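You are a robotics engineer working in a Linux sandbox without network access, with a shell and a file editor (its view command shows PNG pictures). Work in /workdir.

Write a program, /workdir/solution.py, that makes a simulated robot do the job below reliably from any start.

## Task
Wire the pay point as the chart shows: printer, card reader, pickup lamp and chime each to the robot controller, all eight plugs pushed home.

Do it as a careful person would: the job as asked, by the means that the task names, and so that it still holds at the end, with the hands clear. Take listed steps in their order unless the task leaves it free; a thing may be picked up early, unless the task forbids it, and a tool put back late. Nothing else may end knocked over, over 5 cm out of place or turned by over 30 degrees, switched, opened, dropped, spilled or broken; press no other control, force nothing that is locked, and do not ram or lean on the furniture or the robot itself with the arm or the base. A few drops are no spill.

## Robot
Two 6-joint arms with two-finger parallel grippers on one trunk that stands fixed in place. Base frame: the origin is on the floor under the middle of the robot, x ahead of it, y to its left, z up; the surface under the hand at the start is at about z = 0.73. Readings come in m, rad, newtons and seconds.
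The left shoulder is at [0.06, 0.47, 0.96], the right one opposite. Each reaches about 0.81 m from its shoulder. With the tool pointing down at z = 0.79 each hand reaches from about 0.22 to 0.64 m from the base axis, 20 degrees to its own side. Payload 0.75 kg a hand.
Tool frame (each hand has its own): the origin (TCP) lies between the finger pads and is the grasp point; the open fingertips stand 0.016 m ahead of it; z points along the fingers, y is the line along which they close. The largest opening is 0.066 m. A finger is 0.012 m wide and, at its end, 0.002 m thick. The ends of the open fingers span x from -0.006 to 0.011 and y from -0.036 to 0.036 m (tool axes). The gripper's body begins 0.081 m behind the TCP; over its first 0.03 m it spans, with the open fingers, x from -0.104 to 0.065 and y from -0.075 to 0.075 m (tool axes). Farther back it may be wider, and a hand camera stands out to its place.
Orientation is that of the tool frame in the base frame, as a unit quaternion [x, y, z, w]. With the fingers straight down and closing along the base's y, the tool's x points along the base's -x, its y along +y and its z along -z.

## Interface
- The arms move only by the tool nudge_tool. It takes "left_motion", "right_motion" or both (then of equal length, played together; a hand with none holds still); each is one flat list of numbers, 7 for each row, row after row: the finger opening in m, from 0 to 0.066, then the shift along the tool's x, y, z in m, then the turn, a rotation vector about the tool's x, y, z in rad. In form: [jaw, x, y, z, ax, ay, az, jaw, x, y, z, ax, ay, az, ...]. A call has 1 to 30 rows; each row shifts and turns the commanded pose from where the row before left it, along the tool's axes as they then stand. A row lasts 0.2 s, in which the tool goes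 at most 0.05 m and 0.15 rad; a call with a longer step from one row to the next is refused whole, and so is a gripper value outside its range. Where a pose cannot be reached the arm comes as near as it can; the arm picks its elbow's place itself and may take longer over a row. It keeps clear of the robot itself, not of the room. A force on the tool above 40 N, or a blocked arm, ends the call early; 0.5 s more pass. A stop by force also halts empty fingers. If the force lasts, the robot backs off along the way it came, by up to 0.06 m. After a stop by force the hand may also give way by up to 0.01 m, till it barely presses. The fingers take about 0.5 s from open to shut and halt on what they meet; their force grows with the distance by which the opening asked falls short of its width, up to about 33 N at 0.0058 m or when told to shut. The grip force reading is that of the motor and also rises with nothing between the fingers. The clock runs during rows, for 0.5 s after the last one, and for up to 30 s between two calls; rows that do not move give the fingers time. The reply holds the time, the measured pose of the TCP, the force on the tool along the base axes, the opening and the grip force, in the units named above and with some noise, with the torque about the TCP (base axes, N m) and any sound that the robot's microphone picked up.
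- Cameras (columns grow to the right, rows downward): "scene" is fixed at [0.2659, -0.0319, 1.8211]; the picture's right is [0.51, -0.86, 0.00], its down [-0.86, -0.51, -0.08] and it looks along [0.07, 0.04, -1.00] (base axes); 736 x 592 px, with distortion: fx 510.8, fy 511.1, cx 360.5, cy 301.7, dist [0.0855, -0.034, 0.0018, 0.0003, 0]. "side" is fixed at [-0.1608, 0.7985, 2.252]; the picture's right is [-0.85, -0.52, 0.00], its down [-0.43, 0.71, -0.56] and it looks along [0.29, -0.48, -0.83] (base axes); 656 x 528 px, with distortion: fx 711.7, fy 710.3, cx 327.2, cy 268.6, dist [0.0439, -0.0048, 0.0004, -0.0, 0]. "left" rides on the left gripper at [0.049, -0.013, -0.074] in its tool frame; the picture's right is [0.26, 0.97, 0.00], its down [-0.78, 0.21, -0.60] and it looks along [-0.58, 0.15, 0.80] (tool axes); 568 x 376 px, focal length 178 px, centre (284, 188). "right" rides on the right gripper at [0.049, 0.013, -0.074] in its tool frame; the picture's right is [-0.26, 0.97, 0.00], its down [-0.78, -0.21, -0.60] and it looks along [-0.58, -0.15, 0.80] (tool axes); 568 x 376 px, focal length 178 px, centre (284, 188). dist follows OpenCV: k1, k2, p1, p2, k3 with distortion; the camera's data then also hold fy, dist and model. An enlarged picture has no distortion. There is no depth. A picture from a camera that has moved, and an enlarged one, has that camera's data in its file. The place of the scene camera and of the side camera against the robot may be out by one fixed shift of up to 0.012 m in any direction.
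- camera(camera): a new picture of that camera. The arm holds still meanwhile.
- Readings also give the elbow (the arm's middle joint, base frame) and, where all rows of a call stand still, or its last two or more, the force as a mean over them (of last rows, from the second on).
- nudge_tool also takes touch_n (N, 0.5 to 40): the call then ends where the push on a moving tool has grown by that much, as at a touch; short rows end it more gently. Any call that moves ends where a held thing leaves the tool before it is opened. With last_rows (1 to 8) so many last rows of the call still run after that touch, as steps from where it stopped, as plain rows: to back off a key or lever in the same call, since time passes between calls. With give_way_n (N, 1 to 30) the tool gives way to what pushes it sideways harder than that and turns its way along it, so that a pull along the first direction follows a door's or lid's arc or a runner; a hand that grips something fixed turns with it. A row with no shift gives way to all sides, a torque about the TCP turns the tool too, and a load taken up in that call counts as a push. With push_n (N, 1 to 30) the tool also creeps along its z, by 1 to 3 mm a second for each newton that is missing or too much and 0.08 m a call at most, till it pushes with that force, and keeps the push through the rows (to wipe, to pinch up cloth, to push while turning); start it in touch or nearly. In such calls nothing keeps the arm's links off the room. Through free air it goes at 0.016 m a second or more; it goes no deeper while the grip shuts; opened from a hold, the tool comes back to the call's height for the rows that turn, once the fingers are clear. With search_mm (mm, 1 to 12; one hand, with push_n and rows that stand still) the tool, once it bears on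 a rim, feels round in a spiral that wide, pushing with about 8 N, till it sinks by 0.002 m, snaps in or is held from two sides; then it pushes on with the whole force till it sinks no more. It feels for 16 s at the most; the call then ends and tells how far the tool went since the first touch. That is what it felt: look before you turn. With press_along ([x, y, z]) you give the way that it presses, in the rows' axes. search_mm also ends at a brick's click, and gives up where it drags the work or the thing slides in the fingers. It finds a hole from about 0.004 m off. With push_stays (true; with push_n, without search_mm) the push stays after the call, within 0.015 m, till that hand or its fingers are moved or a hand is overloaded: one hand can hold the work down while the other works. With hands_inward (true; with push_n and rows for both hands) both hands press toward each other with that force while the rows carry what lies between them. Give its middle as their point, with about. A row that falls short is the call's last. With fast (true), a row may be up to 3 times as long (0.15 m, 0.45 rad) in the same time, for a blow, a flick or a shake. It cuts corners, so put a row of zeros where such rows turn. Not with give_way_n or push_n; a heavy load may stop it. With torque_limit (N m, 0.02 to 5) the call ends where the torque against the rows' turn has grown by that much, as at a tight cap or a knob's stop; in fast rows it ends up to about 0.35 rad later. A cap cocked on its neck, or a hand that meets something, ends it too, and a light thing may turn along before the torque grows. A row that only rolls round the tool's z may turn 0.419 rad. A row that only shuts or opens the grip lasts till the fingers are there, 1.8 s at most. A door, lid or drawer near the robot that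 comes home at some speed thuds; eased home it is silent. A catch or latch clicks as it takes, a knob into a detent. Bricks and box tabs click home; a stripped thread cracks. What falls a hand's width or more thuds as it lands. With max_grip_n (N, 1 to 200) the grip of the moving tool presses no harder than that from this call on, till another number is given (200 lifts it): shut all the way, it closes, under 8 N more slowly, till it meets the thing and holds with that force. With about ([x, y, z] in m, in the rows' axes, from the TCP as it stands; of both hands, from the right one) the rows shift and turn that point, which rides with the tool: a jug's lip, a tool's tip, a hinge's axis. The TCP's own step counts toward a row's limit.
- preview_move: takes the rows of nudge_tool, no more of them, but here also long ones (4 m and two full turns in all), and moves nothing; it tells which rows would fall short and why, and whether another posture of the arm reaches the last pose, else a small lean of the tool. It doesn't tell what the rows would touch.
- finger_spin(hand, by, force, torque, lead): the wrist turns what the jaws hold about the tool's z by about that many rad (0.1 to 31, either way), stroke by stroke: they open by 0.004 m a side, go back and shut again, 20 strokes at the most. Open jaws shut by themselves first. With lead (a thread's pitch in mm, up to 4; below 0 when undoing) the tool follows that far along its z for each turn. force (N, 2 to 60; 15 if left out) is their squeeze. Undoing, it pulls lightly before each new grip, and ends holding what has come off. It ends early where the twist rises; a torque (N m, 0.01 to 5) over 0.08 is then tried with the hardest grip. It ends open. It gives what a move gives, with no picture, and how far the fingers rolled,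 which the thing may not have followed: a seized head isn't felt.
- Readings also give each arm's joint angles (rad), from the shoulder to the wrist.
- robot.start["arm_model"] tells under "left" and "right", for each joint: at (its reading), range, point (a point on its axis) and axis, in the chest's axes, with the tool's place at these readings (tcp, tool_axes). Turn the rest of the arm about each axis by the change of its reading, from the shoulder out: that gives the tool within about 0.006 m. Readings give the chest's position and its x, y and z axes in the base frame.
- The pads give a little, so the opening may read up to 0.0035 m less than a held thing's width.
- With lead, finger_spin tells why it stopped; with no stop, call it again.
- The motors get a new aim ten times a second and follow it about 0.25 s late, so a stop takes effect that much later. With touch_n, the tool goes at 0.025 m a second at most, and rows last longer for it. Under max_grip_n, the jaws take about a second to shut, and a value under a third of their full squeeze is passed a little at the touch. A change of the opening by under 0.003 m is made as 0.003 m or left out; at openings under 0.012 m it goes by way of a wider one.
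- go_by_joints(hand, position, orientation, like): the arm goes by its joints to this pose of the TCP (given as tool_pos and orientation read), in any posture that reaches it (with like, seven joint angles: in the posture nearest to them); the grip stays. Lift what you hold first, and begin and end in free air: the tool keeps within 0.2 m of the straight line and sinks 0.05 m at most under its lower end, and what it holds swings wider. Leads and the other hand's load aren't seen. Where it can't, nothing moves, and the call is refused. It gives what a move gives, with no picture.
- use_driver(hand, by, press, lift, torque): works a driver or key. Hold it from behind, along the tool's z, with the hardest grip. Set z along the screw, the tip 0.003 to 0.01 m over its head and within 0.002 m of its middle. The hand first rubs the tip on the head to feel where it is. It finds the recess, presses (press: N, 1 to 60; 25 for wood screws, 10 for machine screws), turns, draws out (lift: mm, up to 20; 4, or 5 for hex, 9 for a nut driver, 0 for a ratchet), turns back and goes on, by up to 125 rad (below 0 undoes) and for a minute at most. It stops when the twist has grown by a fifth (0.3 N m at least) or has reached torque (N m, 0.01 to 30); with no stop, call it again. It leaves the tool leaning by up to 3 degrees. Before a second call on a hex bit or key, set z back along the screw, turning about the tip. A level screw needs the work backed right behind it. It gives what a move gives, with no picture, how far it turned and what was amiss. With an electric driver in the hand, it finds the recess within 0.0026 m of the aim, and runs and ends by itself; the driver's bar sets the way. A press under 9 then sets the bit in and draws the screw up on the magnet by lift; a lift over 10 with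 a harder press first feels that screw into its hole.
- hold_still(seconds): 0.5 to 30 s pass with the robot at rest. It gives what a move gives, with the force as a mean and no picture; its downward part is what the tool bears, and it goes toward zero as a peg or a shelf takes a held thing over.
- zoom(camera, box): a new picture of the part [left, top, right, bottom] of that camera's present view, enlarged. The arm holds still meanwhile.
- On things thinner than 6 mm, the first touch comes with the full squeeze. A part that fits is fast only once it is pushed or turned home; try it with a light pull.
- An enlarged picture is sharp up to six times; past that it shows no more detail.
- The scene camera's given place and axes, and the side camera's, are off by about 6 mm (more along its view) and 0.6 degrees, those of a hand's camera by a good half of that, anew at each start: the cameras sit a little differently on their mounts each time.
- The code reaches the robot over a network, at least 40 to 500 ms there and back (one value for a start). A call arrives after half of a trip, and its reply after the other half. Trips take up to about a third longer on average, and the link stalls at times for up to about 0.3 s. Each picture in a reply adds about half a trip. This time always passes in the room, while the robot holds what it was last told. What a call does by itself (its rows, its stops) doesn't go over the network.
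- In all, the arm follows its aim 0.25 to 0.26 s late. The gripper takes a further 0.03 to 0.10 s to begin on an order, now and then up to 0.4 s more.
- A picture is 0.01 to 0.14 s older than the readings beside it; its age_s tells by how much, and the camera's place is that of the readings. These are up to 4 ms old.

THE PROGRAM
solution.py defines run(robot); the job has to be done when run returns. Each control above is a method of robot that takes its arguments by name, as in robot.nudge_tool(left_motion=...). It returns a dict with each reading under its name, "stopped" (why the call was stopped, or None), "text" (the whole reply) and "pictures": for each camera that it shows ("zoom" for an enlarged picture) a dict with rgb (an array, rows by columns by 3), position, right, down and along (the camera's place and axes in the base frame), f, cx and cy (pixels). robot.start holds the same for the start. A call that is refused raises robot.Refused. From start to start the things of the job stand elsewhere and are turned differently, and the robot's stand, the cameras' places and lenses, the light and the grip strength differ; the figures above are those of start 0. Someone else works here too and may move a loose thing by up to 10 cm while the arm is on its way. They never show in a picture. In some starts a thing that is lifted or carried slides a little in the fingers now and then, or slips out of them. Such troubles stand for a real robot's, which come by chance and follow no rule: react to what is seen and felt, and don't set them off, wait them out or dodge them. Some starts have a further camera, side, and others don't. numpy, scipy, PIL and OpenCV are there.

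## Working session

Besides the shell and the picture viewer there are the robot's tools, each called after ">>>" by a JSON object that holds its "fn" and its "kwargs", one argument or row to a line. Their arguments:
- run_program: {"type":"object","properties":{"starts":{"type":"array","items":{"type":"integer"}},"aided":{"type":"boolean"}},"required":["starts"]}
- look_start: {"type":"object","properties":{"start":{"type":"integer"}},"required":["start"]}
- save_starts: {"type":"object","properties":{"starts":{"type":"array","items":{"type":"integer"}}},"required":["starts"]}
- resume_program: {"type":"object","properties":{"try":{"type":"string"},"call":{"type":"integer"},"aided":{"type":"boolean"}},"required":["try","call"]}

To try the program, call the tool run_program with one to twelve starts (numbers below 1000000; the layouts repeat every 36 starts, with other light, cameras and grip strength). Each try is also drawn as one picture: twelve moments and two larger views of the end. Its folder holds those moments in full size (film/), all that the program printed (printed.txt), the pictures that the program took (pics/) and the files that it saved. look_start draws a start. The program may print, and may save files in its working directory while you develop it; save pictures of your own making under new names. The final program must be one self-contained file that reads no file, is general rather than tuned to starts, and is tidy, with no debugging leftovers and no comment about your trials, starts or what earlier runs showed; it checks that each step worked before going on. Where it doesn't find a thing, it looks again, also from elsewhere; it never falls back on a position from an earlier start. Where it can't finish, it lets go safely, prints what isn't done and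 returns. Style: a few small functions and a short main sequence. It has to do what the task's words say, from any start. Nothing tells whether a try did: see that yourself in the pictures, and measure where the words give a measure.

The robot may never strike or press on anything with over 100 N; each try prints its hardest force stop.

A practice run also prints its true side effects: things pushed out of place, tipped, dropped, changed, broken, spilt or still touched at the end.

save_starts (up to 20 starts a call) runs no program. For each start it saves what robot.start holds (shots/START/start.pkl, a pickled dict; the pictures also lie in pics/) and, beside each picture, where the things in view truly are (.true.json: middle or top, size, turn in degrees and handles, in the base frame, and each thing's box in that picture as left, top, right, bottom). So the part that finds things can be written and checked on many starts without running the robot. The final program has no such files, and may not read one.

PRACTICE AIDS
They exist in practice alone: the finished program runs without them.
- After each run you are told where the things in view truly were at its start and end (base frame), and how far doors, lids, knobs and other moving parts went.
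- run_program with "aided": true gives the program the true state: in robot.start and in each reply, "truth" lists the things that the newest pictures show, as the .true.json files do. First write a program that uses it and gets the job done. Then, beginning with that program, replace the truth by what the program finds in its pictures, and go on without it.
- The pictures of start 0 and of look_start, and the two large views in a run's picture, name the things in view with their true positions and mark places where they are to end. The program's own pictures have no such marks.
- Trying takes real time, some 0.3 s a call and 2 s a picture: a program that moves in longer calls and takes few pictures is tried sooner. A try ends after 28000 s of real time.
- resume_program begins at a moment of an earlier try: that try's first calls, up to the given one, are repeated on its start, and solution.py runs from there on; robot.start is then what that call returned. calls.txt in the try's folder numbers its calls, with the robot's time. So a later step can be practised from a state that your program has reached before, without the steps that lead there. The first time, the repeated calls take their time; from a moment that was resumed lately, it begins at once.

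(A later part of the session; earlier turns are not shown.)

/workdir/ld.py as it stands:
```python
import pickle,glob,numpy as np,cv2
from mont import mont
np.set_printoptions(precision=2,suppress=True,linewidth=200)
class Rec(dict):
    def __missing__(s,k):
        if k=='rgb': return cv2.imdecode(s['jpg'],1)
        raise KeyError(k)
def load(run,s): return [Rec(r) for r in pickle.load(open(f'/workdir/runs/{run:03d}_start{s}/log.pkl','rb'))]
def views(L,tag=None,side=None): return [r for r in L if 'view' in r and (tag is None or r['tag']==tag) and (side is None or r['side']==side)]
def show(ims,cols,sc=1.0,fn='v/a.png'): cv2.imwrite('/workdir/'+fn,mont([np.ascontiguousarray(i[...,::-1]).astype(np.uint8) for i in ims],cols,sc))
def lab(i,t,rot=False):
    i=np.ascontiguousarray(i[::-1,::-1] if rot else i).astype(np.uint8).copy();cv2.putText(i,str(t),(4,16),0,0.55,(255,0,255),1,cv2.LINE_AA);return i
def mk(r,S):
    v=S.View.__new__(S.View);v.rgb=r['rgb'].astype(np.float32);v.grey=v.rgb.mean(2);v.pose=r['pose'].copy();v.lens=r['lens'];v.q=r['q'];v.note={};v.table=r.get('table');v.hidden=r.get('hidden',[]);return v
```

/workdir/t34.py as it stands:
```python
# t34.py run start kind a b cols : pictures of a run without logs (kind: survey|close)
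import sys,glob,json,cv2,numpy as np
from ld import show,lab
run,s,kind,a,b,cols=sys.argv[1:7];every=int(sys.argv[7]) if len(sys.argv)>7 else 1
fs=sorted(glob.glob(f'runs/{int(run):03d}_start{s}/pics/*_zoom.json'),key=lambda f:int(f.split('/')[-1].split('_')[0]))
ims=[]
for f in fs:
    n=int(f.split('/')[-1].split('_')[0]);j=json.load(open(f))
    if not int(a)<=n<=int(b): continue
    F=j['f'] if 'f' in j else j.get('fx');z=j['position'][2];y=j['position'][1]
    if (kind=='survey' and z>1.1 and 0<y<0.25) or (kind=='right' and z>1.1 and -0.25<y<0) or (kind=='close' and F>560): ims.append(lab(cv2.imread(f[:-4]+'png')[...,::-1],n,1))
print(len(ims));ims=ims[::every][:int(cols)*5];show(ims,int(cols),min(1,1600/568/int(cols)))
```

```bash
cd /workdir && cp -r src src_031 && ./build.sh && cp solution.py final_032.py && md5sum solution.py && wc -l solution.py && (python -m pyflakes solution.py || true); grep -n -i -E "open\(|pickle|truth|np\.load|imwrite|\.save|debug|start [0-9]|trial" solution.py; grep -n "print(" solution.py; cat src/b_lettering.py
```

```text
7138101636eb6d93b4936b6e41f65f5b  solution.py
1398 solution.py
333:        trials = six + dice.normal(size=(4000, 6)) * spread * width * (np.arange(4000) > 0)[:, None]
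334:        moved = np.einsum("nij,mj->nmi", Rotation.from_rotvec(trials[:, 3:]).as_matrix(), points) + trials[:, None, :3]
336:        six = trials[((np.minimum(edge / 20, 1) * parts).mean(1) - 0.005 * ((trials / spread) ** 2).sum(1)).argmax()]
347:        def errors(trial):
348:            return ((view.project(carry(pose @ offset(trial), points)) - pixels) * normals).sum(1)[good] * 3 / reach
409:        def errors(trial):
410:            return ((view.project(points, frame(trial) @ mount) - pixels) * normals).sum(1)[good] * 6 / reach
1379:            print(f"Starting over with this step: {trouble}.")
1392:        print(f"Nothing is wired: {trouble}.")
1398:    print(f"Not plugged in: {', '.join(wiring.missing())}." if wiring.missing() else "All eight plugs are home.")


# ---------------------------------------------------------------- the devices' faces

# Text, its middle (y, z) and letter height in mm, and its ink: light (1) or dark (-1).
LABELS = [("TICKET PRINTER", 324.05, 15.65, 7.83, 1), ("NET", 323.7, 60.4, 7.82, 1),
          ("CARD READER", 191.3, 15.65, 5.76, -1), ("DATA", 191.2, 60.35, 7.85, -1),
          ("ROBOT CONTROLLER", 0, 15.7, 8.54, 1), ("NET", 78.45, 60.45, 7.82, 1), ("PAY", 26.1, 60.3, 7.82, 1),
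          ("LAMP", -26.2, 60.45, 7.82, 1), ("SOUND", -78.1, 60.45, 7.54, 1),
          ("PICKUP LAMP", -191.2, 15.65, 6.22, 1), ("POWER", -191.3, 60.35, 7.13, 1),
          ("CHIME", -317.15, 15.65, 8.56, 1), ("IN", -317.15, 60.4, 7.85, 1)]
# Advance, left edge and right edge of the letters, and kerning, where a capital is 1409 high.
TYPE = dict(A=(1479, 51, 1425), B=(1479, 137, 1386), C=(1479, 84, 1423), D=(1479, 137, 1393), E=(1366, 137, 1286),
            H=(1479, 137, 1341), I=(569, 137, 432), K=(1479, 137, 1460), L=(1251, 137, 1188), M=(1706, 137, 1569),
            N=(1479, 137, 1341), O=(1593, 84, 1507), P=(1366, 137, 1296), R=(1479, 137, 1437), S=(1366, 59, 1286),
            T=(1251, 23, 1229), U=(1479, 123, 1353), W=(1933, 2, 1931), Y=(1366, 35, 1333))
KERNING = dict(AT=-152, TA=-152, PA=-152, AY=-188)
# Place along the row, width and height (0 if round) in mm, and how light the rim and the inside look.
SOCKETS = {"printer NET": (323.8, 13.2, 9.6, 1, -0.6), "reader DATA": (191.2, 13.4, 5.8, 0, -1),
           "controller NET": (78.6, 13.2, 9.6, 1, 0), "controller PAY": (26.2, 13.6, 6.1, 1, 0),
           "controller LAMP": (-26.2, 7.1, 0, 1, 0), "controller SOUND": (-78.6, 5.1, 0, 1, 0),
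           "lamp POWER": (-191.3, 7.1, 0, 1, 0), "chime IN": (-317.2, 5.1, 0, 1, -0.6)}
SOCKET_HEIGHT = 42


def set_type(text, middle, height):
    """Each letter of a label with its middle and width."""
    pen, spans = 0, []
    for i, letter in enumerate(text):
        advance, left, right = TYPE.get(letter, (569, 0, 0))
        if right:
            spans.append((letter, pen + left, pen + right))
        pen += advance + KERNING.get(text[i:i + 2], 0)
    scale, centre = height / 1409, (spans[0][1] + spans[-1][2]) / 2
    return [(letter, middle - ((a + b) / 2 - centre) * scale, (b - a) * scale) for letter, a, b in spans]


def glyph(letter):
    sheet = Image.new("L", (400, 400))
    ImageDraw.Draw(sheet).text((60, 60), letter, 255, ImageFont.load_default(200), stroke_width=5, stroke_fill=255)
    return cv2.GaussianBlur(np.pad(np.asarray(sheet.crop(sheet.getbbox()), np.float32) / 255, 8), (0, 0), 1.5)


class Faces:
    """A drawing of the lettering and the sockets, by which a camera finds its place."""
    GRAIN, LEFT, TOP = 0.2, 400, 79

    def __init__(self):
        y, z = np.meshgrid(self.LEFT - np.arange(4000) * self.GRAIN, self.TOP - np.arange(400) * self.GRAIN)
        self.drawing, self.marks, self.words = np.zeros(y.shape, np.float32), [], []
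        for text, middle, level, height, ink in LABELS:
            letters = set_type(text, middle, height)
            for letter, at, width in letters:
                self.draw(glyph(letter) * ink, at, level, width, height * (1.03 if letter in "COS" else 1))
                self.marks.append((at, level, width + 1.6, height + 2.4))
            for part in np.array_split(np.array([l[1:] for l in letters]), max(1, round(len(letters) / 4))):
                left, right = part[0] @ [1, 0.5], part[-1] @ [1, -0.5]
                self.words.append(((left + right) / 2, level, left - right + 3, height + 5))
        for at, width, height, rim, inside in SOCKETS.values():
            dy, dz = abs(y - at), abs(z - SOCKET_HEIGHT)
            out = np.maximum(dy - width / 2, dz - height / 2) if height else np.hypot(dy, dz) - width / 2
            self.drawing += rim * np.clip((0.45 - abs(out)) / self.GRAIN, 0, 1)
            self.drawing += inside * np.clip((0.1 - 0.3 * rim - out) / self.GRAIN, 0, 1)
            self.marks.append((at, SOCKET_HEIGHT, width + 3, (height or width) + 3))

    def draw(self, shape, y, z, width, height):
        size = np.array(shape.shape[::-1])
        scale = np.array([width, height]) / self.GRAIN / (size - 16)
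        corner = np.array([self.LEFT - y, self.TOP - z]) / self.GRAIN - scale * (size - 1) / 2
        self.drawing += cv2.warpAffine(shape, np.c_[np.diag(scale), corner], self.drawing.shape[::-1])

    def likeness(self, view, mark, reach, grain):
        """How like a mark the picture is at each shift within reach (mm) of its expected place."""
        y, z, width, height = mark
        centre = np.array([0, y, z]) * MM
        half, room = (np.array([width, height]) / 2 / grain).astype(int), (np.array(reach) / grain).astype(int) + 1
        detail = norm(view.project(centre + [Y * MM, Z * MM]) - view.project(centre), axis=1)
        blur = np.clip(np.hypot(0.7 / (detail + 1e-6), grain / 2), 0, 2) / self.GRAIN
        size = (2 * half * grain / self.GRAIN).astype(int) + 25
        patch = cv2.getRectSubPix(self.drawing, size, ((self.LEFT - y) / self.GRAIN, (self.TOP - z) / self.GRAIN))
        patch, scale = cv2.GaussianBlur(patch, (0, 0), blur[0], sigmaY=blur[1]), grain / self.GRAIN
        patch = cv2.warpAffine(patch, np.c_[np.eye(2) * scale, (size - 1) / 2 - scale * half], 2 * half + 1,
                               flags=cv2.INTER_LINEAR | cv2.WARP_INVERSE_MAP)
        seen = view.flatten(view.grey, centre + np.r_[0, half + room] * grain * MM, -Y * grain * MM, -Z * grain * MM,
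                            2 * (half + room) + 1)
        grit = np.random.default_rng(0).normal(0, 1.5, seen.shape).astype(np.float32)
        return cv2.matchTemplate(seen + grit * (grain > 0.5), patch, cv2.TM_CCOEFF_NORMED)

    def search(self, view, reach):
        """The best common shift of all words: its score, and the words that agree with their pixels."""
        words = [w for w in self.words if abs(w[0] * MM - view.pose[1, 3]) < 0.45]
        maps = [self.likeness(view, word, reach, 0.8) for word in words]
        votes = sum(cv2.dilate(np.maximum(m - 0.5, 0) ** 2, np.ones((13, 13))) for m in maps)
        _, score, _, best = cv2.minMaxLoc(cv2.blur(votes, (7, 7)))
        corner, found = np.maximum(np.array(best) - 10, 0), []
        for (y, z, _, _), like in zip(words, maps):
            _, value, _, at = cv2.minMaxLoc(like[corner[1]:corner[1] + 21, corner[0]:corner[0] + 21])
            shift = (corner + at - np.array(like.shape[::-1]) // 2) * 0.8
            if value > 0.6:
                found.append([0, y * MM, z * MM, *view.project(np.r_[0, [y, z] - shift] * MM)])
        return score, np.array(found)

    def match(self, view, reach):
        """The letters and sockets that show near their expected places, with their pixels."""
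        grain, found, covered = max(0.2, reach / 8), [], shade(view, view.hidden)
        for y, z, width, height in self.marks:
            corners = np.array([[0, y + a * width, z + b * height] for a in (-.45, .45) for b in (-.45, .45)]) * MM
            if view.sees(corners).all() and not sample(covered, view.project(corners)[None]).any():
                value, shift = peak(self.likeness(view, (y, z, width, height), (reach, reach), grain))
                if value > 0.7:
                    found.append([0, y * MM, z * MM, *view.project(np.r_[0, [y, z] - shift * grain] * MM)])
        return np.array(found)


def summit(a, b, c):
    """Where a parabola through three even samples tops out, from the middle one."""
    return 0.5 * (a - c) / np.minimum(a - 2 * b + c, -1e-9)


def peak(like):
    """A map's highest value and its place from the map's middle."""
    _, value, _, (i, j) = cv2.minMaxLoc(like)
    if not (0 < i < like.shape[1] - 1 and 0 < j < like.shape[0] - 1):
        return 0, np.zeros(2)
    place = [i + summit(*like[j, i - 1:i + 2]), j + summit(*like[j - 1:j + 2, i])]
    return value, place - np.array(like.shape[::-1]) // 2
python3.13: No module named pyflakes
```

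>>> {"fn": "run_program", "kwargs": {
  "starts": [731,733,734,735,736,737,738,739]
}}

```text
start 731: the program ran to its end; ended at 1040 s after 550 calls; force stops 0; side effects: none; picture: runs/032_start731/film.png
truly, at the start (base frame, m): blue lead middle [0.309, 0.088, 0.734]; blue plug middle [0.421, 0.005, 0.737], turned -90.0 degrees; blue plug middle [0.423, 0.17, 0.737], turned -90.0 degrees; white lead middle [0.384, 0.228, 0.733]; white plug middle [0.491, 0.14, 0.736], turned -93.0 degrees; white plug middle [0.498, 0.303, 0.736], turned -93.0 degrees; red lead middle [0.352, -0.18, 0.734]; red plug middle [0.487, -0.15, 0.736], turned -113.0 degrees; red plug middle [0.423, -0.301, 0.736], turned -114.0 degrees; green lead middle [0.349, -0.186, 0.733]; green plug middle [0.425, -0.065, 0.736], turned -65.0 degrees; green plug middle [0.484, -0.217, 0.736], turned -64.0 degrees
truly, at the end (base frame, m): blue lead middle [0.425, 0.2, 0.748]; blue plug middle [0.526, 0.078, 0.772], turned -90.0 degrees; blue plug middle [0.527, 0.322, 0.772], turned -90.0 degrees; white lead middle [0.415, 0.111, 0.75]; white plug middle [0.524, 0.027, 0.772], turned -91.0 degrees; white plug middle [0.524, 0.19, 0.772], turned -90.0 degrees; red lead middle [0.416, -0.106, 0.749]; red plug middle [0.525, -0.026, 0.772], turned -90.0 degrees; red plug middle [0.525, -0.19, 0.772], turned -90.0 degrees; green lead middle [0.425, -0.198, 0.748]; green plug middle [0.527, -0.078, 0.772], turned -90.0 degrees; green plug middle [0.527, -0.315, 0.772], turned -90.0 degrees
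All eight plugs are home.

start 733: the program ran to its end; ended at 1350 s after 637 calls; force stops 0; side effects: none; picture: runs/032_start733/film.png
truly, at the start (base frame, m): blue lead middle [0.349, -0.046, 0.734]; blue plug middle [0.477, -0.111, 0.737], turned -87.0 degrees; blue plug middle [0.448, 0.049, 0.737], turned -78.0 degrees; white lead middle [0.378, 0.327, 0.733]; white plug middle [0.479, 0.231, 0.736], turned -97.0 degrees; white plug middle [0.5, 0.394, 0.736], turned -97.0 degrees; red lead middle [0.298, -0.418, 0.733]; red plug middle [0.389, -0.314, 0.736], turned -77.0 degrees; red plug middle [0.425, -0.474, 0.736], turned -77.0 degrees; green lead middle [0.368, -0.138, 0.733]; green plug middle [0.486, -0.062, 0.736], turned -93.0 degrees; green plug middle [0.479, -0.226, 0.736], turned -93.0 degrees; wiring chart middle [0.763, -0.017, 0.863], turned -92.0 degrees
truly, at the end (base frame, m): blue lead middle [0.424, 0.149, 0.752]; blue plug middle [0.526, 0.028, 0.772], turned -91.0 degrees; blue plug middle [0.526, 0.272, 0.772], turned -90.0 degrees; white lead middle [0.416, 0.063, 0.749]; white plug middle [0.524, -0.024, 0.772], turned -90.0 degrees; white plug middle [0.524, 0.14, 0.772], turned -90.0 degrees; red lead middle [0.415, -0.156, 0.748]; red plug middle [0.525, -0.076, 0.771], turned -90.0 degrees; red plug middle [0.525, -0.24, 0.772], turned -90.0 degrees; green lead middle [0.423, -0.246, 0.748]; green plug middle [0.527, -0.128, 0.772], turned -90.0 degrees; green plug middle [0.527, -0.365, 0.772], turned -90.0 degrees
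All eight plugs are home.

start 734: the program ran to its end; ended at 1317 s after 705 calls; force stops 0; side effects: none; picture: runs/032_start734/film.png
truly, at the start (base frame, m): blue lead middle [0.364, 0.03, 0.734]; blue plug middle [0.483, -0.046, 0.737], turned -92.0 degrees; blue plug middle [0.474, 0.117, 0.737], turned -83.0 degrees; white lead middle [0.293, 0.274, 0.733]; white plug middle [0.416, 0.211, 0.736], turned -81.0 degrees; white plug middle [0.39, 0.373, 0.736], turned -81.0 degrees; red lead middle [0.258, -0.258, 0.733]; red plug middle [0.389, -0.212, 0.736], turned -107.0 degrees; red plug middle [0.341, -0.369, 0.736], turned -107.0 degrees; green lead middle [0.361, -0.042, 0.733]; green plug middle [0.484, 0.026, 0.736], turned -97.0 degrees; green plug middle [0.466, -0.136, 0.736], turned -96.0 degrees
truly, at the end (base frame, m): blue lead middle [0.424, 0.148, 0.748]; blue plug middle [0.526, 0.028, 0.772], turned -90.0 degrees; blue plug middle [0.526, 0.272, 0.772], turned -90.0 degrees; white lead middle [0.416, 0.058, 0.75]; white plug middle [0.524, -0.024, 0.772], turned -90.0 degrees; white plug middle [0.524, 0.14, 0.772], turned -90.0 degrees; red lead middle [0.416, -0.159, 0.748]; red plug middle [0.525, -0.076, 0.771], turned -90.0 degrees; red plug middle [0.525, -0.24, 0.772], turned -90.0 degrees; green lead middle [0.424, -0.246, 0.748]; green plug middle [0.527, -0.128, 0.772], turned -90.0 degrees; green plug middle [0.527, -0.365, 0.772], turned -90.0 degrees
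All eight plugs are home.

start 735: the program ran to its end; ended at 1412 s after 678 calls; force stops 0; side effects: none; picture: runs/032_start735/film.png
truly, at the start (base frame, m): blue lead middle [0.378, -0.009, 0.733]; blue plug middle [0.51, -0.055, 0.737], turned -73.0 degrees; blue plug middle [0.463, 0.102, 0.737], turned -73.0 degrees; white lead middle [0.266, 0.233, 0.733]; white plug middle [0.397, 0.186, 0.736], turned -74.0 degrees; white plug middle [0.35, 0.344, 0.736], turned -74.0 degrees; red lead middle [0.371, -0.287, 0.733]; red plug middle [0.503, -0.242, 0.736], turned -107.0 degrees; red plug middle [0.454, -0.398, 0.736], turned -107.0 degrees; green lead middle [0.326, -0.086, 0.734]; green plug middle [0.42, 0.019, 0.736], turned -76.0 degrees; green plug middle [0.456, -0.14, 0.736], turned -77.0 degrees
truly, at the end (base frame, m): blue lead middle [0.424, 0.249, 0.752]; blue plug middle [0.526, 0.128, 0.772], turned -90.0 degrees; blue plug middle [0.527, 0.372, 0.772], turned -90.0 degrees; white lead middle [0.416, 0.162, 0.749]; white plug middle [0.525, 0.076, 0.772], turned -90.0 degrees; white plug middle [0.524, 0.24, 0.772], turned -90.0 degrees; red lead middle [0.416, -0.059, 0.749]; red plug middle [0.525, 0.024, 0.772], turned -90.0 degrees; red plug middle [0.525, -0.14, 0.772], turned -90.0 degrees; green lead middle [0.423, -0.146, 0.749]; green plug middle [0.527, -0.028, 0.772], turned -90.0 degrees; green plug middle [0.527, -0.265, 0.772], turned -90.0 degrees
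All eight plugs are home.

start 736: the program ran to its end; ended at 1565 s after 755 calls; force stops 0; side effects: none; picture: runs/032_start736/film.png
truly, at the start (base frame, m): blue lead middle [0.318, 0.027, 0.733]; blue plug middle [0.452, -0.015, 0.737], turned -72.0 degrees; blue plug middle [0.4, 0.141, 0.737], turned -72.0 degrees; white lead middle [0.397, 0.227, 0.733]; white plug middle [0.54, 0.198, 0.736], turned -61.0 degrees; white plug middle [0.461, 0.342, 0.736], turned -61.0 degrees; red lead middle [0.425, -0.188, 0.734]; red plug middle [0.565, -0.18, 0.736], turned -124.0 degrees; red plug middle [0.461, -0.332, 0.736], turned -133.0 degrees; green lead middle [0.379, -0.192, 0.733]; green plug middle [0.48, -0.095, 0.736], turned -82.0 degrees; green plug middle [0.503, -0.258, 0.736], turned -82.0 degrees
truly, at the end (base frame, m): blue lead middle [0.425, 0.15, 0.748]; blue plug middle [0.526, 0.028, 0.772], turned -90.0 degrees; blue plug middle [0.527, 0.272, 0.772], turned -90.0 degrees; white lead middle [0.416, 0.071, 0.749]; white plug middle [0.524, -0.024, 0.772], turned -90.0 degrees; white plug middle [0.524, 0.14, 0.771], turned -90.0 degrees; red lead middle [0.419, -0.177, 0.749]; red plug middle [0.525, -0.077, 0.772], turned -88.0 degrees; red plug middle [0.525, -0.24, 0.771], turned -90.0 degrees; green lead middle [0.423, -0.241, 0.75]; green plug middle [0.527, -0.128, 0.772], turned -90.0 degrees; green plug middle [0.527, -0.365, 0.772], turned -90.0 degrees
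All eight plugs are home.

start 737: the program ran to its end; ended at 993 s after 517 calls; force stops 0; side effects: none; picture: runs/032_start737/film.png
truly, at the start (base frame, m): blue lead middle [0.367, 0.079, 0.733]; blue plug middle [0.453, -0.031, 0.737], turned -106.0 degrees; blue plug middle [0.499, 0.126, 0.737], turned -106.0 degrees; white lead middle [0.317, 0.193, 0.733]; white plug middle [0.381, 0.069, 0.736], turned -118.0 degrees; white plug middle [0.453, 0.216, 0.736], turned -117.0 degrees; red lead middle [0.292, -0.181, 0.733]; red plug middle [0.431, -0.188, 0.736], turned -129.0 degrees; red plug middle [0.327, -0.315, 0.736], turned -129.0 degrees; green lead middle [0.385, -0.193, 0.733]; green plug middle [0.496, -0.107, 0.736], turned -88.0 degrees; green plug middle [0.503, -0.27, 0.736], turned -88.0 degrees
truly, at the end (base frame, m): blue lead middle [0.424, 0.149, 0.752]; blue plug middle [0.526, 0.028, 0.772], turned -90.0 degrees; blue plug middle [0.526, 0.272, 0.772], turned -90.0 degrees; white lead middle [0.416, 0.062, 0.749]; white plug middle [0.525, -0.024, 0.772], turned -90.0 degrees; white plug middle [0.524, 0.14, 0.772], turned -90.0 degrees; red lead middle [0.419, -0.187, 0.749]; red plug middle [0.525, -0.076, 0.772], turned -90.0 degrees; red plug middle [0.525, -0.24, 0.771], turned -90.0 degrees; green lead middle [0.429, -0.224, 0.752]; green plug middle [0.527, -0.128, 0.772], turned -90.0 degrees; green plug middle [0.527, -0.365, 0.772], turned -90.0 degrees
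All eight plugs are home.

start 738: the program ran to its end; ended at 1545 s after 696 calls; force stops 0; side effects: none; picture: runs/032_start738/film.png
truly, at the start (base frame, m): blue lead middle [0.355, 0.063, 0.733]; blue plug middle [0.474, -0.012, 0.737], turned -86.0 degrees; blue plug middle [0.464, 0.152, 0.737], turned -86.0 degrees; white lead middle [0.339, 0.327, 0.733]; white plug middle [0.412, 0.21, 0.736], turned -112.0 degrees; white plug middle [0.473, 0.362, 0.736], turned -112.0 degrees; red lead middle [0.302, -0.401, 0.733]; red plug middle [0.413, -0.317, 0.736], turned -89.0 degrees; red plug middle [0.415, -0.481, 0.736], turned -89.0 degrees; green lead middle [0.31, -0.109, 0.733]; green plug middle [0.384, 0.009, 0.736], turned -68.0 degrees; green plug middle [0.447, -0.142, 0.736], turned -68.0 degrees
truly, at the end (base frame, m): blue lead middle [0.424, 0.149, 0.752]; blue plug middle [0.526, 0.028, 0.772], turned -90.0 degrees; blue plug middle [0.526, 0.272, 0.772], turned -90.0 degrees; white lead middle [0.416, 0.063, 0.749]; white plug middle [0.524, -0.024, 0.772], turned -90.0 degrees; white plug middle [0.524, 0.14, 0.771], turned -90.0 degrees; red lead middle [0.422, -0.175, 0.748]; red plug middle [0.525, -0.076, 0.772], turned -90.0 degrees; red plug middle [0.524, -0.24, 0.771], turned -90.0 degrees; green lead middle [0.422, -0.239, 0.748]; green plug middle [0.527, -0.128, 0.772], turned -90.0 degrees; green plug middle [0.527, -0.365, 0.772], turned -90.0 degrees
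Starting over with this step: another cable is caught in the fingers with the blue plug.
All eight plugs are home.

start 739: the program ran to its end; ended at 1610 s after 665 calls; force stops 0; side effects: none; picture: runs/032_start739/film.png
truly, at the start (base frame, m): blue lead middle [0.323, 0.081, 0.734]; blue plug middle [0.407, -0.031, 0.737], turned -108.0 degrees; blue plug middle [0.456, 0.125, 0.737], turned -108.0 degrees; white lead middle [0.315, 0.265, 0.733]; white plug middle [0.43, 0.188, 0.736], turned -87.0 degrees; white plug middle [0.422, 0.351, 0.736], turned -87.0 degrees; red lead middle [0.326, -0.358, 0.733]; red plug middle [0.436, -0.272, 0.736], turned -88.0 degrees; red plug middle [0.44, -0.436, 0.736], turned -88.0 degrees; green lead middle [0.358, -0.056, 0.733]; green plug middle [0.475, 0.021, 0.736], turned -93.0 degrees; green plug middle [0.468, -0.143, 0.736], turned -93.0 degrees
truly, at the end (base frame, m): blue lead middle [0.425, 0.15, 0.748]; blue plug middle [0.526, 0.028, 0.772], turned -90.0 degrees; blue plug middle [0.526, 0.272, 0.772], turned -90.0 degrees; white lead middle [0.416, 0.059, 0.75]; white plug middle [0.525, -0.024, 0.772], turned -90.0 degrees; white plug middle [0.524, 0.14, 0.772], turned -90.0 degrees; red lead middle [0.416, -0.163, 0.748]; red plug middle [0.525, -0.076, 0.772], turned -90.0 degrees; red plug middle [0.525, -0.24, 0.772], turned -90.0 degrees; green lead middle [0.423, -0.246, 0.753]; green plug middle [0.527, -0.128, 0.772], turned -90.0 degrees; green plug middle [0.527, -0.365, 0.772], turned -90.0 degrees
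All eight plugs are home.
```

>>> {"fn": "run_program", "kwargs": {
  "starts": [742,743,746,747,751,754,755,758]
}}

```text
start 742: the program ran to its end; ended at 1089 s after 571 calls; force stops 0; side effects: none; picture: runs/033_start742/film.png
truly, at the start (base frame, m): blue lead middle [0.386, 0.195, 0.733]; blue plug middle [0.51, 0.13, 0.737], turned -82.0 degrees; blue plug middle [0.488, 0.292, 0.737], turned -82.0 degrees; white lead middle [0.374, 0.286, 0.734]; white plug middle [0.483, 0.2, 0.736], turned -94.0 degrees; white plug middle [0.49, 0.356, 0.736], turned -94.0 degrees; red lead middle [0.324, -0.146, 0.733]; red plug middle [0.449, -0.085, 0.736], turned -100.0 degrees; red plug middle [0.419, -0.247, 0.736], turned -100.0 degrees; green lead middle [0.274, 0.04, 0.733]; green plug middle [0.362, 0.152, 0.736], turned -73.0 degrees; green plug middle [0.405, -0.012, 0.736], turned -76.0 degrees
truly, at the end (base frame, m): blue lead middle [0.425, 0.244, 0.747]; blue plug middle [0.526, 0.128, 0.771], turned -90.0 degrees; blue plug middle [0.527, 0.372, 0.772], turned -90.0 degrees; white lead middle [0.416, 0.157, 0.749]; white plug middle [0.525, 0.076, 0.772], turned -90.0 degrees; white plug middle [0.525, 0.24, 0.772], turned -90.0 degrees; red lead middle [0.416, -0.06, 0.748]; red plug middle [0.525, 0.024, 0.772], turned -90.0 degrees; red plug middle [0.525, -0.14, 0.772], turned -90.0 degrees; green lead middle [0.421, -0.146, 0.75]; green plug middle [0.527, -0.028, 0.772], turned -89.0 degrees; green plug middle [0.527, -0.265, 0.772], turned -90.0 degrees
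All eight plugs are home.

start 743: the program ran to its end; ended at 2050 s after 894 calls; force stops 0; side effects: none; picture: runs/033_start743/film.png
truly, at the start (base frame, m): blue lead middle [0.362, -0.098, 0.733]; blue plug middle [0.501, -0.114, 0.737], turned -61.0 degrees; blue plug middle [0.421, 0.029, 0.737], turned -61.0 degrees; white lead middle [0.396, 0.306, 0.733]; white plug middle [0.484, 0.199, 0.736], turned -104.0 degrees; white plug middle [0.524, 0.358, 0.736], turned -104.0 degrees; red lead middle [0.493, -0.355, 0.733]; red plug middle [0.581, -0.444, 0.736], turned -107.0 degrees; green lead middle [0.319, -0.172, 0.734]; green plug middle [0.396, -0.055, 0.736], turned -68.0 degrees; green plug middle [0.455, -0.207, 0.736], turned -69.0 degrees; wiring chart middle [0.749, -0.014, 0.863], turned -90.0 degrees
truly, at the end (base frame, m): blue lead middle [0.427, 0.148, 0.751]; blue plug middle [0.526, 0.028, 0.772], turned -90.0 degrees; blue plug middle [0.526, 0.272, 0.772], turned -90.0 degrees; white lead middle [0.454, 0.05, 0.776]; white plug middle [0.524, -0.024, 0.772], turned 90.0 degrees; white plug middle [0.524, 0.14, 0.772], turned -90.0 degrees; red lead middle [0.419, -0.185, 0.748]; red plug middle [0.525, -0.076, 0.772], turned -90.0 degrees; red plug middle [0.525, -0.24, 0.772], turned -90.0 degrees; green lead middle [0.423, -0.244, 0.749]; green plug middle [0.527, -0.128, 0.772], turned -90.0 degrees; green plug middle [0.527, -0.365, 0.772], turned -90.0 degrees
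Starting over with this step: another cable is caught in the fingers with the red plug.
Starting over with this step: the white plug does not find controller PAY.
All eight plugs are home.

start 746: the program ran to its end; ended at 1303 s after 585 calls; force stops 0; side effects: none; picture: runs/033_start746/film.png
truly, at the start (base frame, m): blue lead middle [0.355, 0.21, 0.733]; blue plug middle [0.454, 0.11, 0.737], turned -99.0 degrees; blue plug middle [0.481, 0.272, 0.737], turned -100.0 degrees; white lead middle [0.346, 0.404, 0.733]; white plug middle [0.46, 0.325, 0.736], turned -88.0 degrees; white plug middle [0.455, 0.489, 0.736], turned -88.0 degrees; red lead middle [0.365, -0.186, 0.734]; red plug middle [0.471, -0.096, 0.736], turned -81.0 degrees; red plug middle [0.481, -0.235, 0.736], turned -75.0 degrees; green lead middle [0.406, -0.123, 0.733]; green plug middle [0.512, -0.031, 0.736], turned -84.0 degrees; green plug middle [0.527, -0.194, 0.736], turned -85.0 degrees
truly, at the end (base frame, m): blue lead middle [0.425, 0.25, 0.748]; blue plug middle [0.526, 0.128, 0.772], turned -90.0 degrees; blue plug middle [0.526, 0.372, 0.772], turned -90.0 degrees; white lead middle [0.416, 0.16, 0.75]; white plug middle [0.524, 0.076, 0.772], turned -90.0 degrees; white plug middle [0.524, 0.24, 0.772], turned -90.0 degrees; red lead middle [0.416, -0.059, 0.747]; red plug middle [0.525, 0.024, 0.772], turned -90.0 degrees; red plug middle [0.525, -0.14, 0.772], turned -90.0 degrees; green lead middle [0.423, -0.147, 0.751]; green plug middle [0.526, -0.028, 0.772], turned -90.0 degrees; green plug middle [0.527, -0.265, 0.772], turned -90.0 degrees
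All eight plugs are home.

start 747: the program ran to its end; ended at 966 s after 506 calls; force stops 0; side effects: none; picture: runs/033_start747/film.png
truly, at the start (base frame, m): blue lead middle [0.383, -0.031, 0.733]; blue plug middle [0.507, -0.095, 0.737], turned -82.0 degrees; blue plug middle [0.483, 0.067, 0.737], turned -82.0 degrees; white lead middle [0.341, 0.155, 0.733]; white plug middle [0.479, 0.143, 0.736], turned -59.0 degrees; white plug middle [0.394, 0.283, 0.736], turned -59.0 degrees; red lead middle [0.252, -0.152, 0.734]; red plug middle [0.39, -0.137, 0.736], turned -120.0 degrees; red plug middle [0.307, -0.278, 0.736], turned -120.0 degrees; green lead middle [0.347, -0.125, 0.733]; green plug middle [0.457, -0.038, 0.736], turned -87.0 degrees; green plug middle [0.465, -0.201, 0.736], turned -87.0 degrees
truly, at the end (base frame, m): blue lead middle [0.424, 0.2, 0.751]; blue plug middle [0.526, 0.078, 0.772], turned -90.0 degrees; blue plug middle [0.526, 0.322, 0.772], turned -90.0 degrees; white lead middle [0.416, 0.11, 0.748]; white plug middle [0.524, 0.026, 0.772], turned -90.0 degrees; white plug middle [0.524, 0.19, 0.772], turned -90.0 degrees; red lead middle [0.415, -0.106, 0.748]; red plug middle [0.525, -0.026, 0.772], turned -90.0 degrees; red plug middle [0.524, -0.19, 0.771], turned -90.0 degrees; green lead middle [0.424, -0.196, 0.748]; green plug middle [0.527, -0.078, 0.772], turned -90.0 degrees; green plug middle [0.527, -0.315, 0.772], turned -90.0 degrees
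All eight plugs are home.

start 751: the program ran to its end; ended at 1177 s after 553 calls; force stops 0; side effects: none; picture: runs/033_start751/film.png
truly, at the start (base frame, m): blue lead middle [0.347, 0.087, 0.733]; blue plug middle [0.395, -0.039, 0.737], turned -119.0 degrees; blue plug middle [0.491, 0.094, 0.737], turned -122.0 degrees; white lead middle [0.324, 0.284, 0.733]; white plug middle [0.431, 0.209, 0.736], turned -87.0 degrees; white plug middle [0.44, 0.348, 0.736], turned -94.0 degrees; red lead middle [0.303, -0.32, 0.734]; red plug middle [0.366, -0.196, 0.736], turned -64.0 degrees; red plug middle [0.44, -0.344, 0.736], turned -64.0 degrees; green lead middle [0.32, -0.161, 0.733]; green plug middle [0.439, -0.086, 0.736], turned -93.0 degrees; green plug middle [0.43, -0.249, 0.736], turned -93.0 degrees
truly, at the end (base frame, m): blue lead middle [0.425, 0.15, 0.748]; blue plug middle [0.527, 0.028, 0.772], turned -90.0 degrees; blue plug middle [0.526, 0.272, 0.772], turned -90.0 degrees; white lead middle [0.416, 0.059, 0.749]; white plug middle [0.525, -0.024, 0.772], turned -90.0 degrees; white plug middle [0.524, 0.14, 0.772], turned -90.0 degrees; red lead middle [0.416, -0.156, 0.748]; red plug middle [0.525, -0.076, 0.772], turned -90.0 degrees; red plug middle [0.525, -0.24, 0.772], turned -90.0 degrees; green lead middle [0.424, -0.246, 0.748]; green plug middle [0.527, -0.128, 0.772], turned -90.0 degrees; green plug middle [0.527, -0.365, 0.772], turned -90.0 degrees
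All eight plugs are home.

start 754: the program ran to its end; ended at 1268 s after 587 calls; force stops 0; side effects: none; picture: runs/033_start754/film.png
truly, at the start (base frame, m): blue lead middle [0.367, -0.052, 0.733]; blue plug middle [0.492, -0.106, 0.737], turned -75.0 degrees; blue plug middle [0.461, 0.055, 0.737], turned -79.0 degrees; white lead middle [0.356, 0.231, 0.733]; white plug middle [0.478, 0.165, 0.736], turned -82.0 degrees; white plug middle [0.456, 0.327, 0.736], turned -82.0 degrees; red lead middle [0.27, -0.273, 0.734]; red plug middle [0.407, -0.256, 0.737], turned -117.0 degrees; red plug middle [0.33, -0.397, 0.736], turned -118.0 degrees; green lead middle [0.354, -0.132, 0.733]; green plug middle [0.444, -0.014, 0.736], turned -67.0 degrees; green plug middle [0.474, -0.162, 0.736], turned -64.0 degrees
truly, at the end (base frame, m): blue lead middle [0.424, 0.099, 0.751]; blue plug middle [0.527, -0.022, 0.772], turned -90.0 degrees; blue plug middle [0.527, 0.222, 0.772], turned -90.0 degrees; white lead middle [0.416, 0.007, 0.748]; white plug middle [0.524, -0.074, 0.772], turned -90.0 degrees; white plug middle [0.524, 0.09, 0.772], turned -90.0 degrees; red lead middle [0.416, -0.207, 0.749]; red plug middle [0.525, -0.126, 0.772], turned -90.0 degrees; red plug middle [0.525, -0.29, 0.772], turned -90.0 degrees; green lead middle [0.424, -0.297, 0.748]; green plug middle [0.527, -0.178, 0.772], turned -90.0 degrees; green plug middle [0.527, -0.415, 0.772], turned -90.0 degrees
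All eight plugs are home.

start 755: the program ran to its end; ended at 1132 s after 594 calls; force stops 0; side effects: none; picture: runs/033_start755/film.png
truly, at the start (base frame, m): blue lead middle [0.302, 0.165, 0.733]; blue plug middle [0.408, 0.073, 0.737], turned -95.0 degrees; blue plug middle [0.422, 0.237, 0.737], turned -95.0 degrees; white lead middle [0.342, 0.348, 0.733]; white plug middle [0.468, 0.289, 0.736], turned -79.0 degrees; white plug middle [0.436, 0.45, 0.736], turned -79.0 degrees; red lead middle [0.273, -0.077, 0.734]; red plug middle [0.412, -0.083, 0.736], turned -128.0 degrees; red plug middle [0.31, -0.211, 0.736], turned -128.0 degrees; green lead middle [0.339, -0.042, 0.733]; green plug middle [0.469, 0.012, 0.736], turned -103.0 degrees; green plug middle [0.431, -0.148, 0.736], turned -103.0 degrees
truly, at the end (base frame, m): blue lead middle [0.425, 0.249, 0.748]; blue plug middle [0.527, 0.128, 0.772], turned -90.0 degrees; blue plug middle [0.526, 0.372, 0.772], turned -90.0 degrees; white lead middle [0.416, 0.159, 0.75]; white plug middle [0.524, 0.076, 0.772], turned -90.0 degrees; white plug middle [0.525, 0.24, 0.772], turned -90.0 degrees; red lead middle [0.427, -0.032, 0.748]; red plug middle [0.525, 0.024, 0.772], turned -90.0 degrees; red plug middle [0.525, -0.14, 0.772], turned -91.0 degrees; green lead middle [0.426, -0.141, 0.748]; green plug middle [0.527, -0.028, 0.772], turned -90.0 degrees; green plug middle [0.527, -0.265, 0.772], turned -90.0 degrees
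All eight plugs are home.

start 758: the program ran to its end; ended at 1797 s after 913 calls; force stops 0; side effects: none; picture: runs/033_start758/film.png
truly, at the start (base frame, m): blue lead middle [0.331, 0.105, 0.734]; blue plug middle [0.38, -0.027, 0.737], turned -124.0 degrees; blue plug middle [0.471, 0.109, 0.737], turned -124.0 degrees; white lead middle [0.241, 0.157, 0.733]; white plug middle [0.363, 0.092, 0.736], turned -83.0 degrees; white plug middle [0.34, 0.254, 0.736], turned -82.0 degrees; red lead middle [0.422, -0.458, 0.733]; red plug middle [0.504, -0.346, 0.736], turned -72.0 degrees; red plug middle [0.554, -0.502, 0.736], turned -72.0 degrees; green lead middle [0.311, -0.176, 0.733]; green plug middle [0.407, -0.074, 0.736], turned -79.0 degrees; green plug middle [0.438, -0.235, 0.736], turned -79.0 degrees
truly, at the end (base frame, m): blue lead middle [0.424, 0.151, 0.752]; blue plug middle [0.526, 0.028, 0.772], turned -90.0 degrees; blue plug middle [0.526, 0.272, 0.772], turned -90.0 degrees; white lead middle [0.416, 0.061, 0.747]; white plug middle [0.524, -0.024, 0.772], turned -90.0 degrees; white plug middle [0.524, 0.14, 0.772], turned -89.0 degrees; red lead middle [0.416, -0.16, 0.75]; red plug middle [0.525, -0.076, 0.772], turned -90.0 degrees; red plug middle [0.525, -0.24, 0.772], turned -90.0 degrees; green lead middle [0.424, -0.246, 0.748]; green plug middle [0.527, -0.128, 0.772], turned -90.0 degrees; green plug middle [0.527, -0.365, 0.772], turned -90.0 degrees
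Starting over with this step: something is under the left fingers.
Starting over with this step: something is under the left fingers.
All eight plugs are home.
```

```bash
cd /workdir; ls runs/033_start743; cat runs/033_start743/printed.txt | tail; grep -n -i -E "snap|pop|click|thud" runs/033_start743/calls.txt | cut -c1-200 | head -20; tail -5 runs/033_start743/calls.txt | cut -c1-200; python t34.py 33 743 close 700 960 5 1
```

```text
calls.txt
film
film.png
pics
printed.txt
solution.py
Starting over with this step: another cable is caught in the fingers with the red plug.
Starting over with this step: the white plug does not find controller PAY.
All eight plugs are home.
890 2042.2 s nudge_tool
891 2042.6 s zoom
892 2043.3 s zoom
893 2048.7 s nudge_tool
894 2050.0 s nudge_tool
35
```

View /workdir/runs/033_start743/film.png

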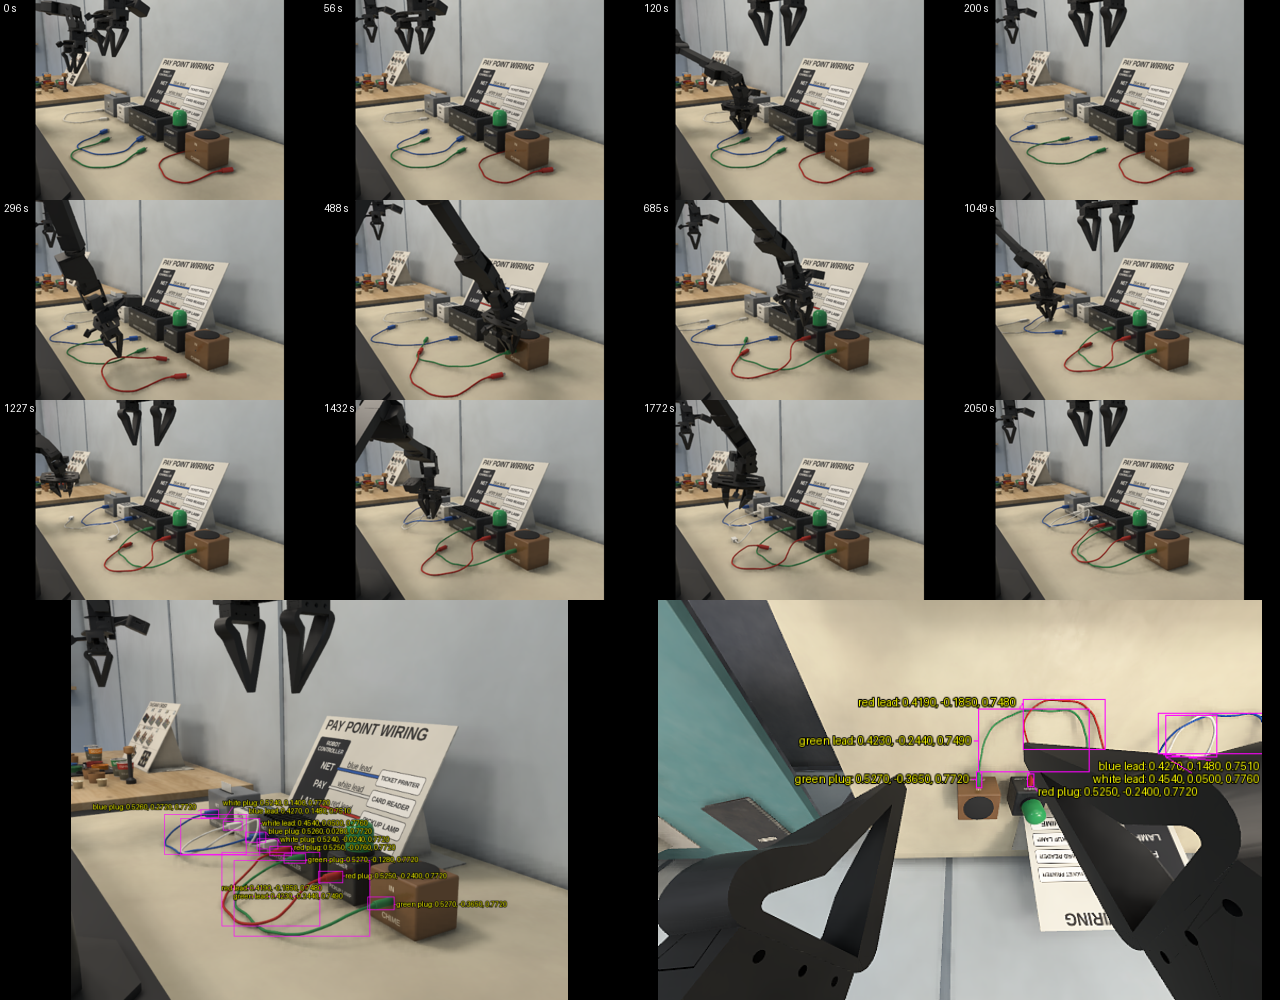

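```bash
cd /workdir && python t34.py 33 743 survey 380 960 4 1; cp v/a.png v/b.png; python t34.py 33 743 close 560 960 6 2; ls runs/033_start743/pics | tail -3; cat src/exp9.py
```

```text
11
51
951_zoom.png
952_zoom.json
952_zoom.png


MODEL = {'left': {'at': [1.05016, 0.25255, 0.0, 1.20131, 0.00087, 1.71007, 1.04545], 'range': [[-3.05433, 3.05433], [-1.81514, 1.22173], [0.0, 0.0], [0.03491, 3.10669], [-3.05433, 3.05433], [-1.8326, 2.19911], [-3.05433, 3.05433]], 'point': [[0.06, 0.47, -0.0481], [0.06, 0.47, 0.0], [0.06, 0.47, 0.0], [0.126, 0.3549, 0.2756], [0.2248, 0.1826, 0.2989], [0.2742, 0.0965, 0.3106], [0.2729, 0.0984, 0.2059]], 'axis': [[0.0, 0.0, -1.0], [0.8675, 0.4974, 0.0], [0.0, 0.0, 0.0], [0.8675, 0.4974, 0.0], [-0.494, 0.8616, -0.1167], [0.8676, 0.4973, -0.0009], [0.0119, -0.019, 0.9997]], 'slides': [False, False, False, False, False, False, False], 'tcp': [0.2719, 0.1002, 0.1109], 'tool_axes': [[-0.9999, 0.004, 0.0112], [0.0042, 0.9998, 0.0189], [-0.0111, 0.019, -0.9998]]}, 'right': {'at': [0.7004, 0.09599, 0.0, 1.44147, 0.0, 1.62577, 0.69569], 'range': [[-3.05433, 3.05433], [-1.81514, 1.22173], [0.0, 0.0], [0.03491, 3.10669], [-3.05433, 3.05433], [-1.8326, 2.19911], [-3.05433, 3.05433]], 'point': [[0.06, -0.47, -0.048], [0.06, -0.47, 0.0], [0.06, -0.47, 0.0], [0.1273, -0.4133, 0.2929], [0.2801, -0.2844, 0.2996], [0.3566, -0.22, 0.3029], [0.3548, -0.2215, 0.1982]], 'axis': [[0.0, 0.0, 1.0], [-0.6445, 0.7646, 0.0], [0.0, 0.0, 0.0], [-0.6445, 0.7646, 0.0], [0.7642, 0.6441, 0.0334], [-0.6445, 0.7646, 0.0], [-0.0164, -0.0139, -0.9998]], 'slides': [False, False, False, False, False, False, False], 'tcp': [0.3534, -0.2228, 0.1032], 'tool_axes': [[-0.9999, -0.0037, 0.0157], [-0.0039, 0.9999, -0.0138], [-0.0156, -0.0139, -0.9998]]}}
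_run = run
def run(robot):
    class R:
        Refused = robot.Refused
        def __getattr__(s, n): return getattr(robot, n)
    r = R(); r.start = dict(robot.start)
    say("keys", "arm_model" in r.start)
    r.start.setdefault("arm_model", MODEL)
    r.start["pictures"] = {s: robot.camera(camera=s)["pictures"][s] for s in ("left", "right")}
    _run(r)
_init = Wiring.__init__
def init(w, arms):
    _init(w, arms)
    for s in SOCKETS: w.tries["plug", s] = 1e-6
Wiring.__init__ = init
```

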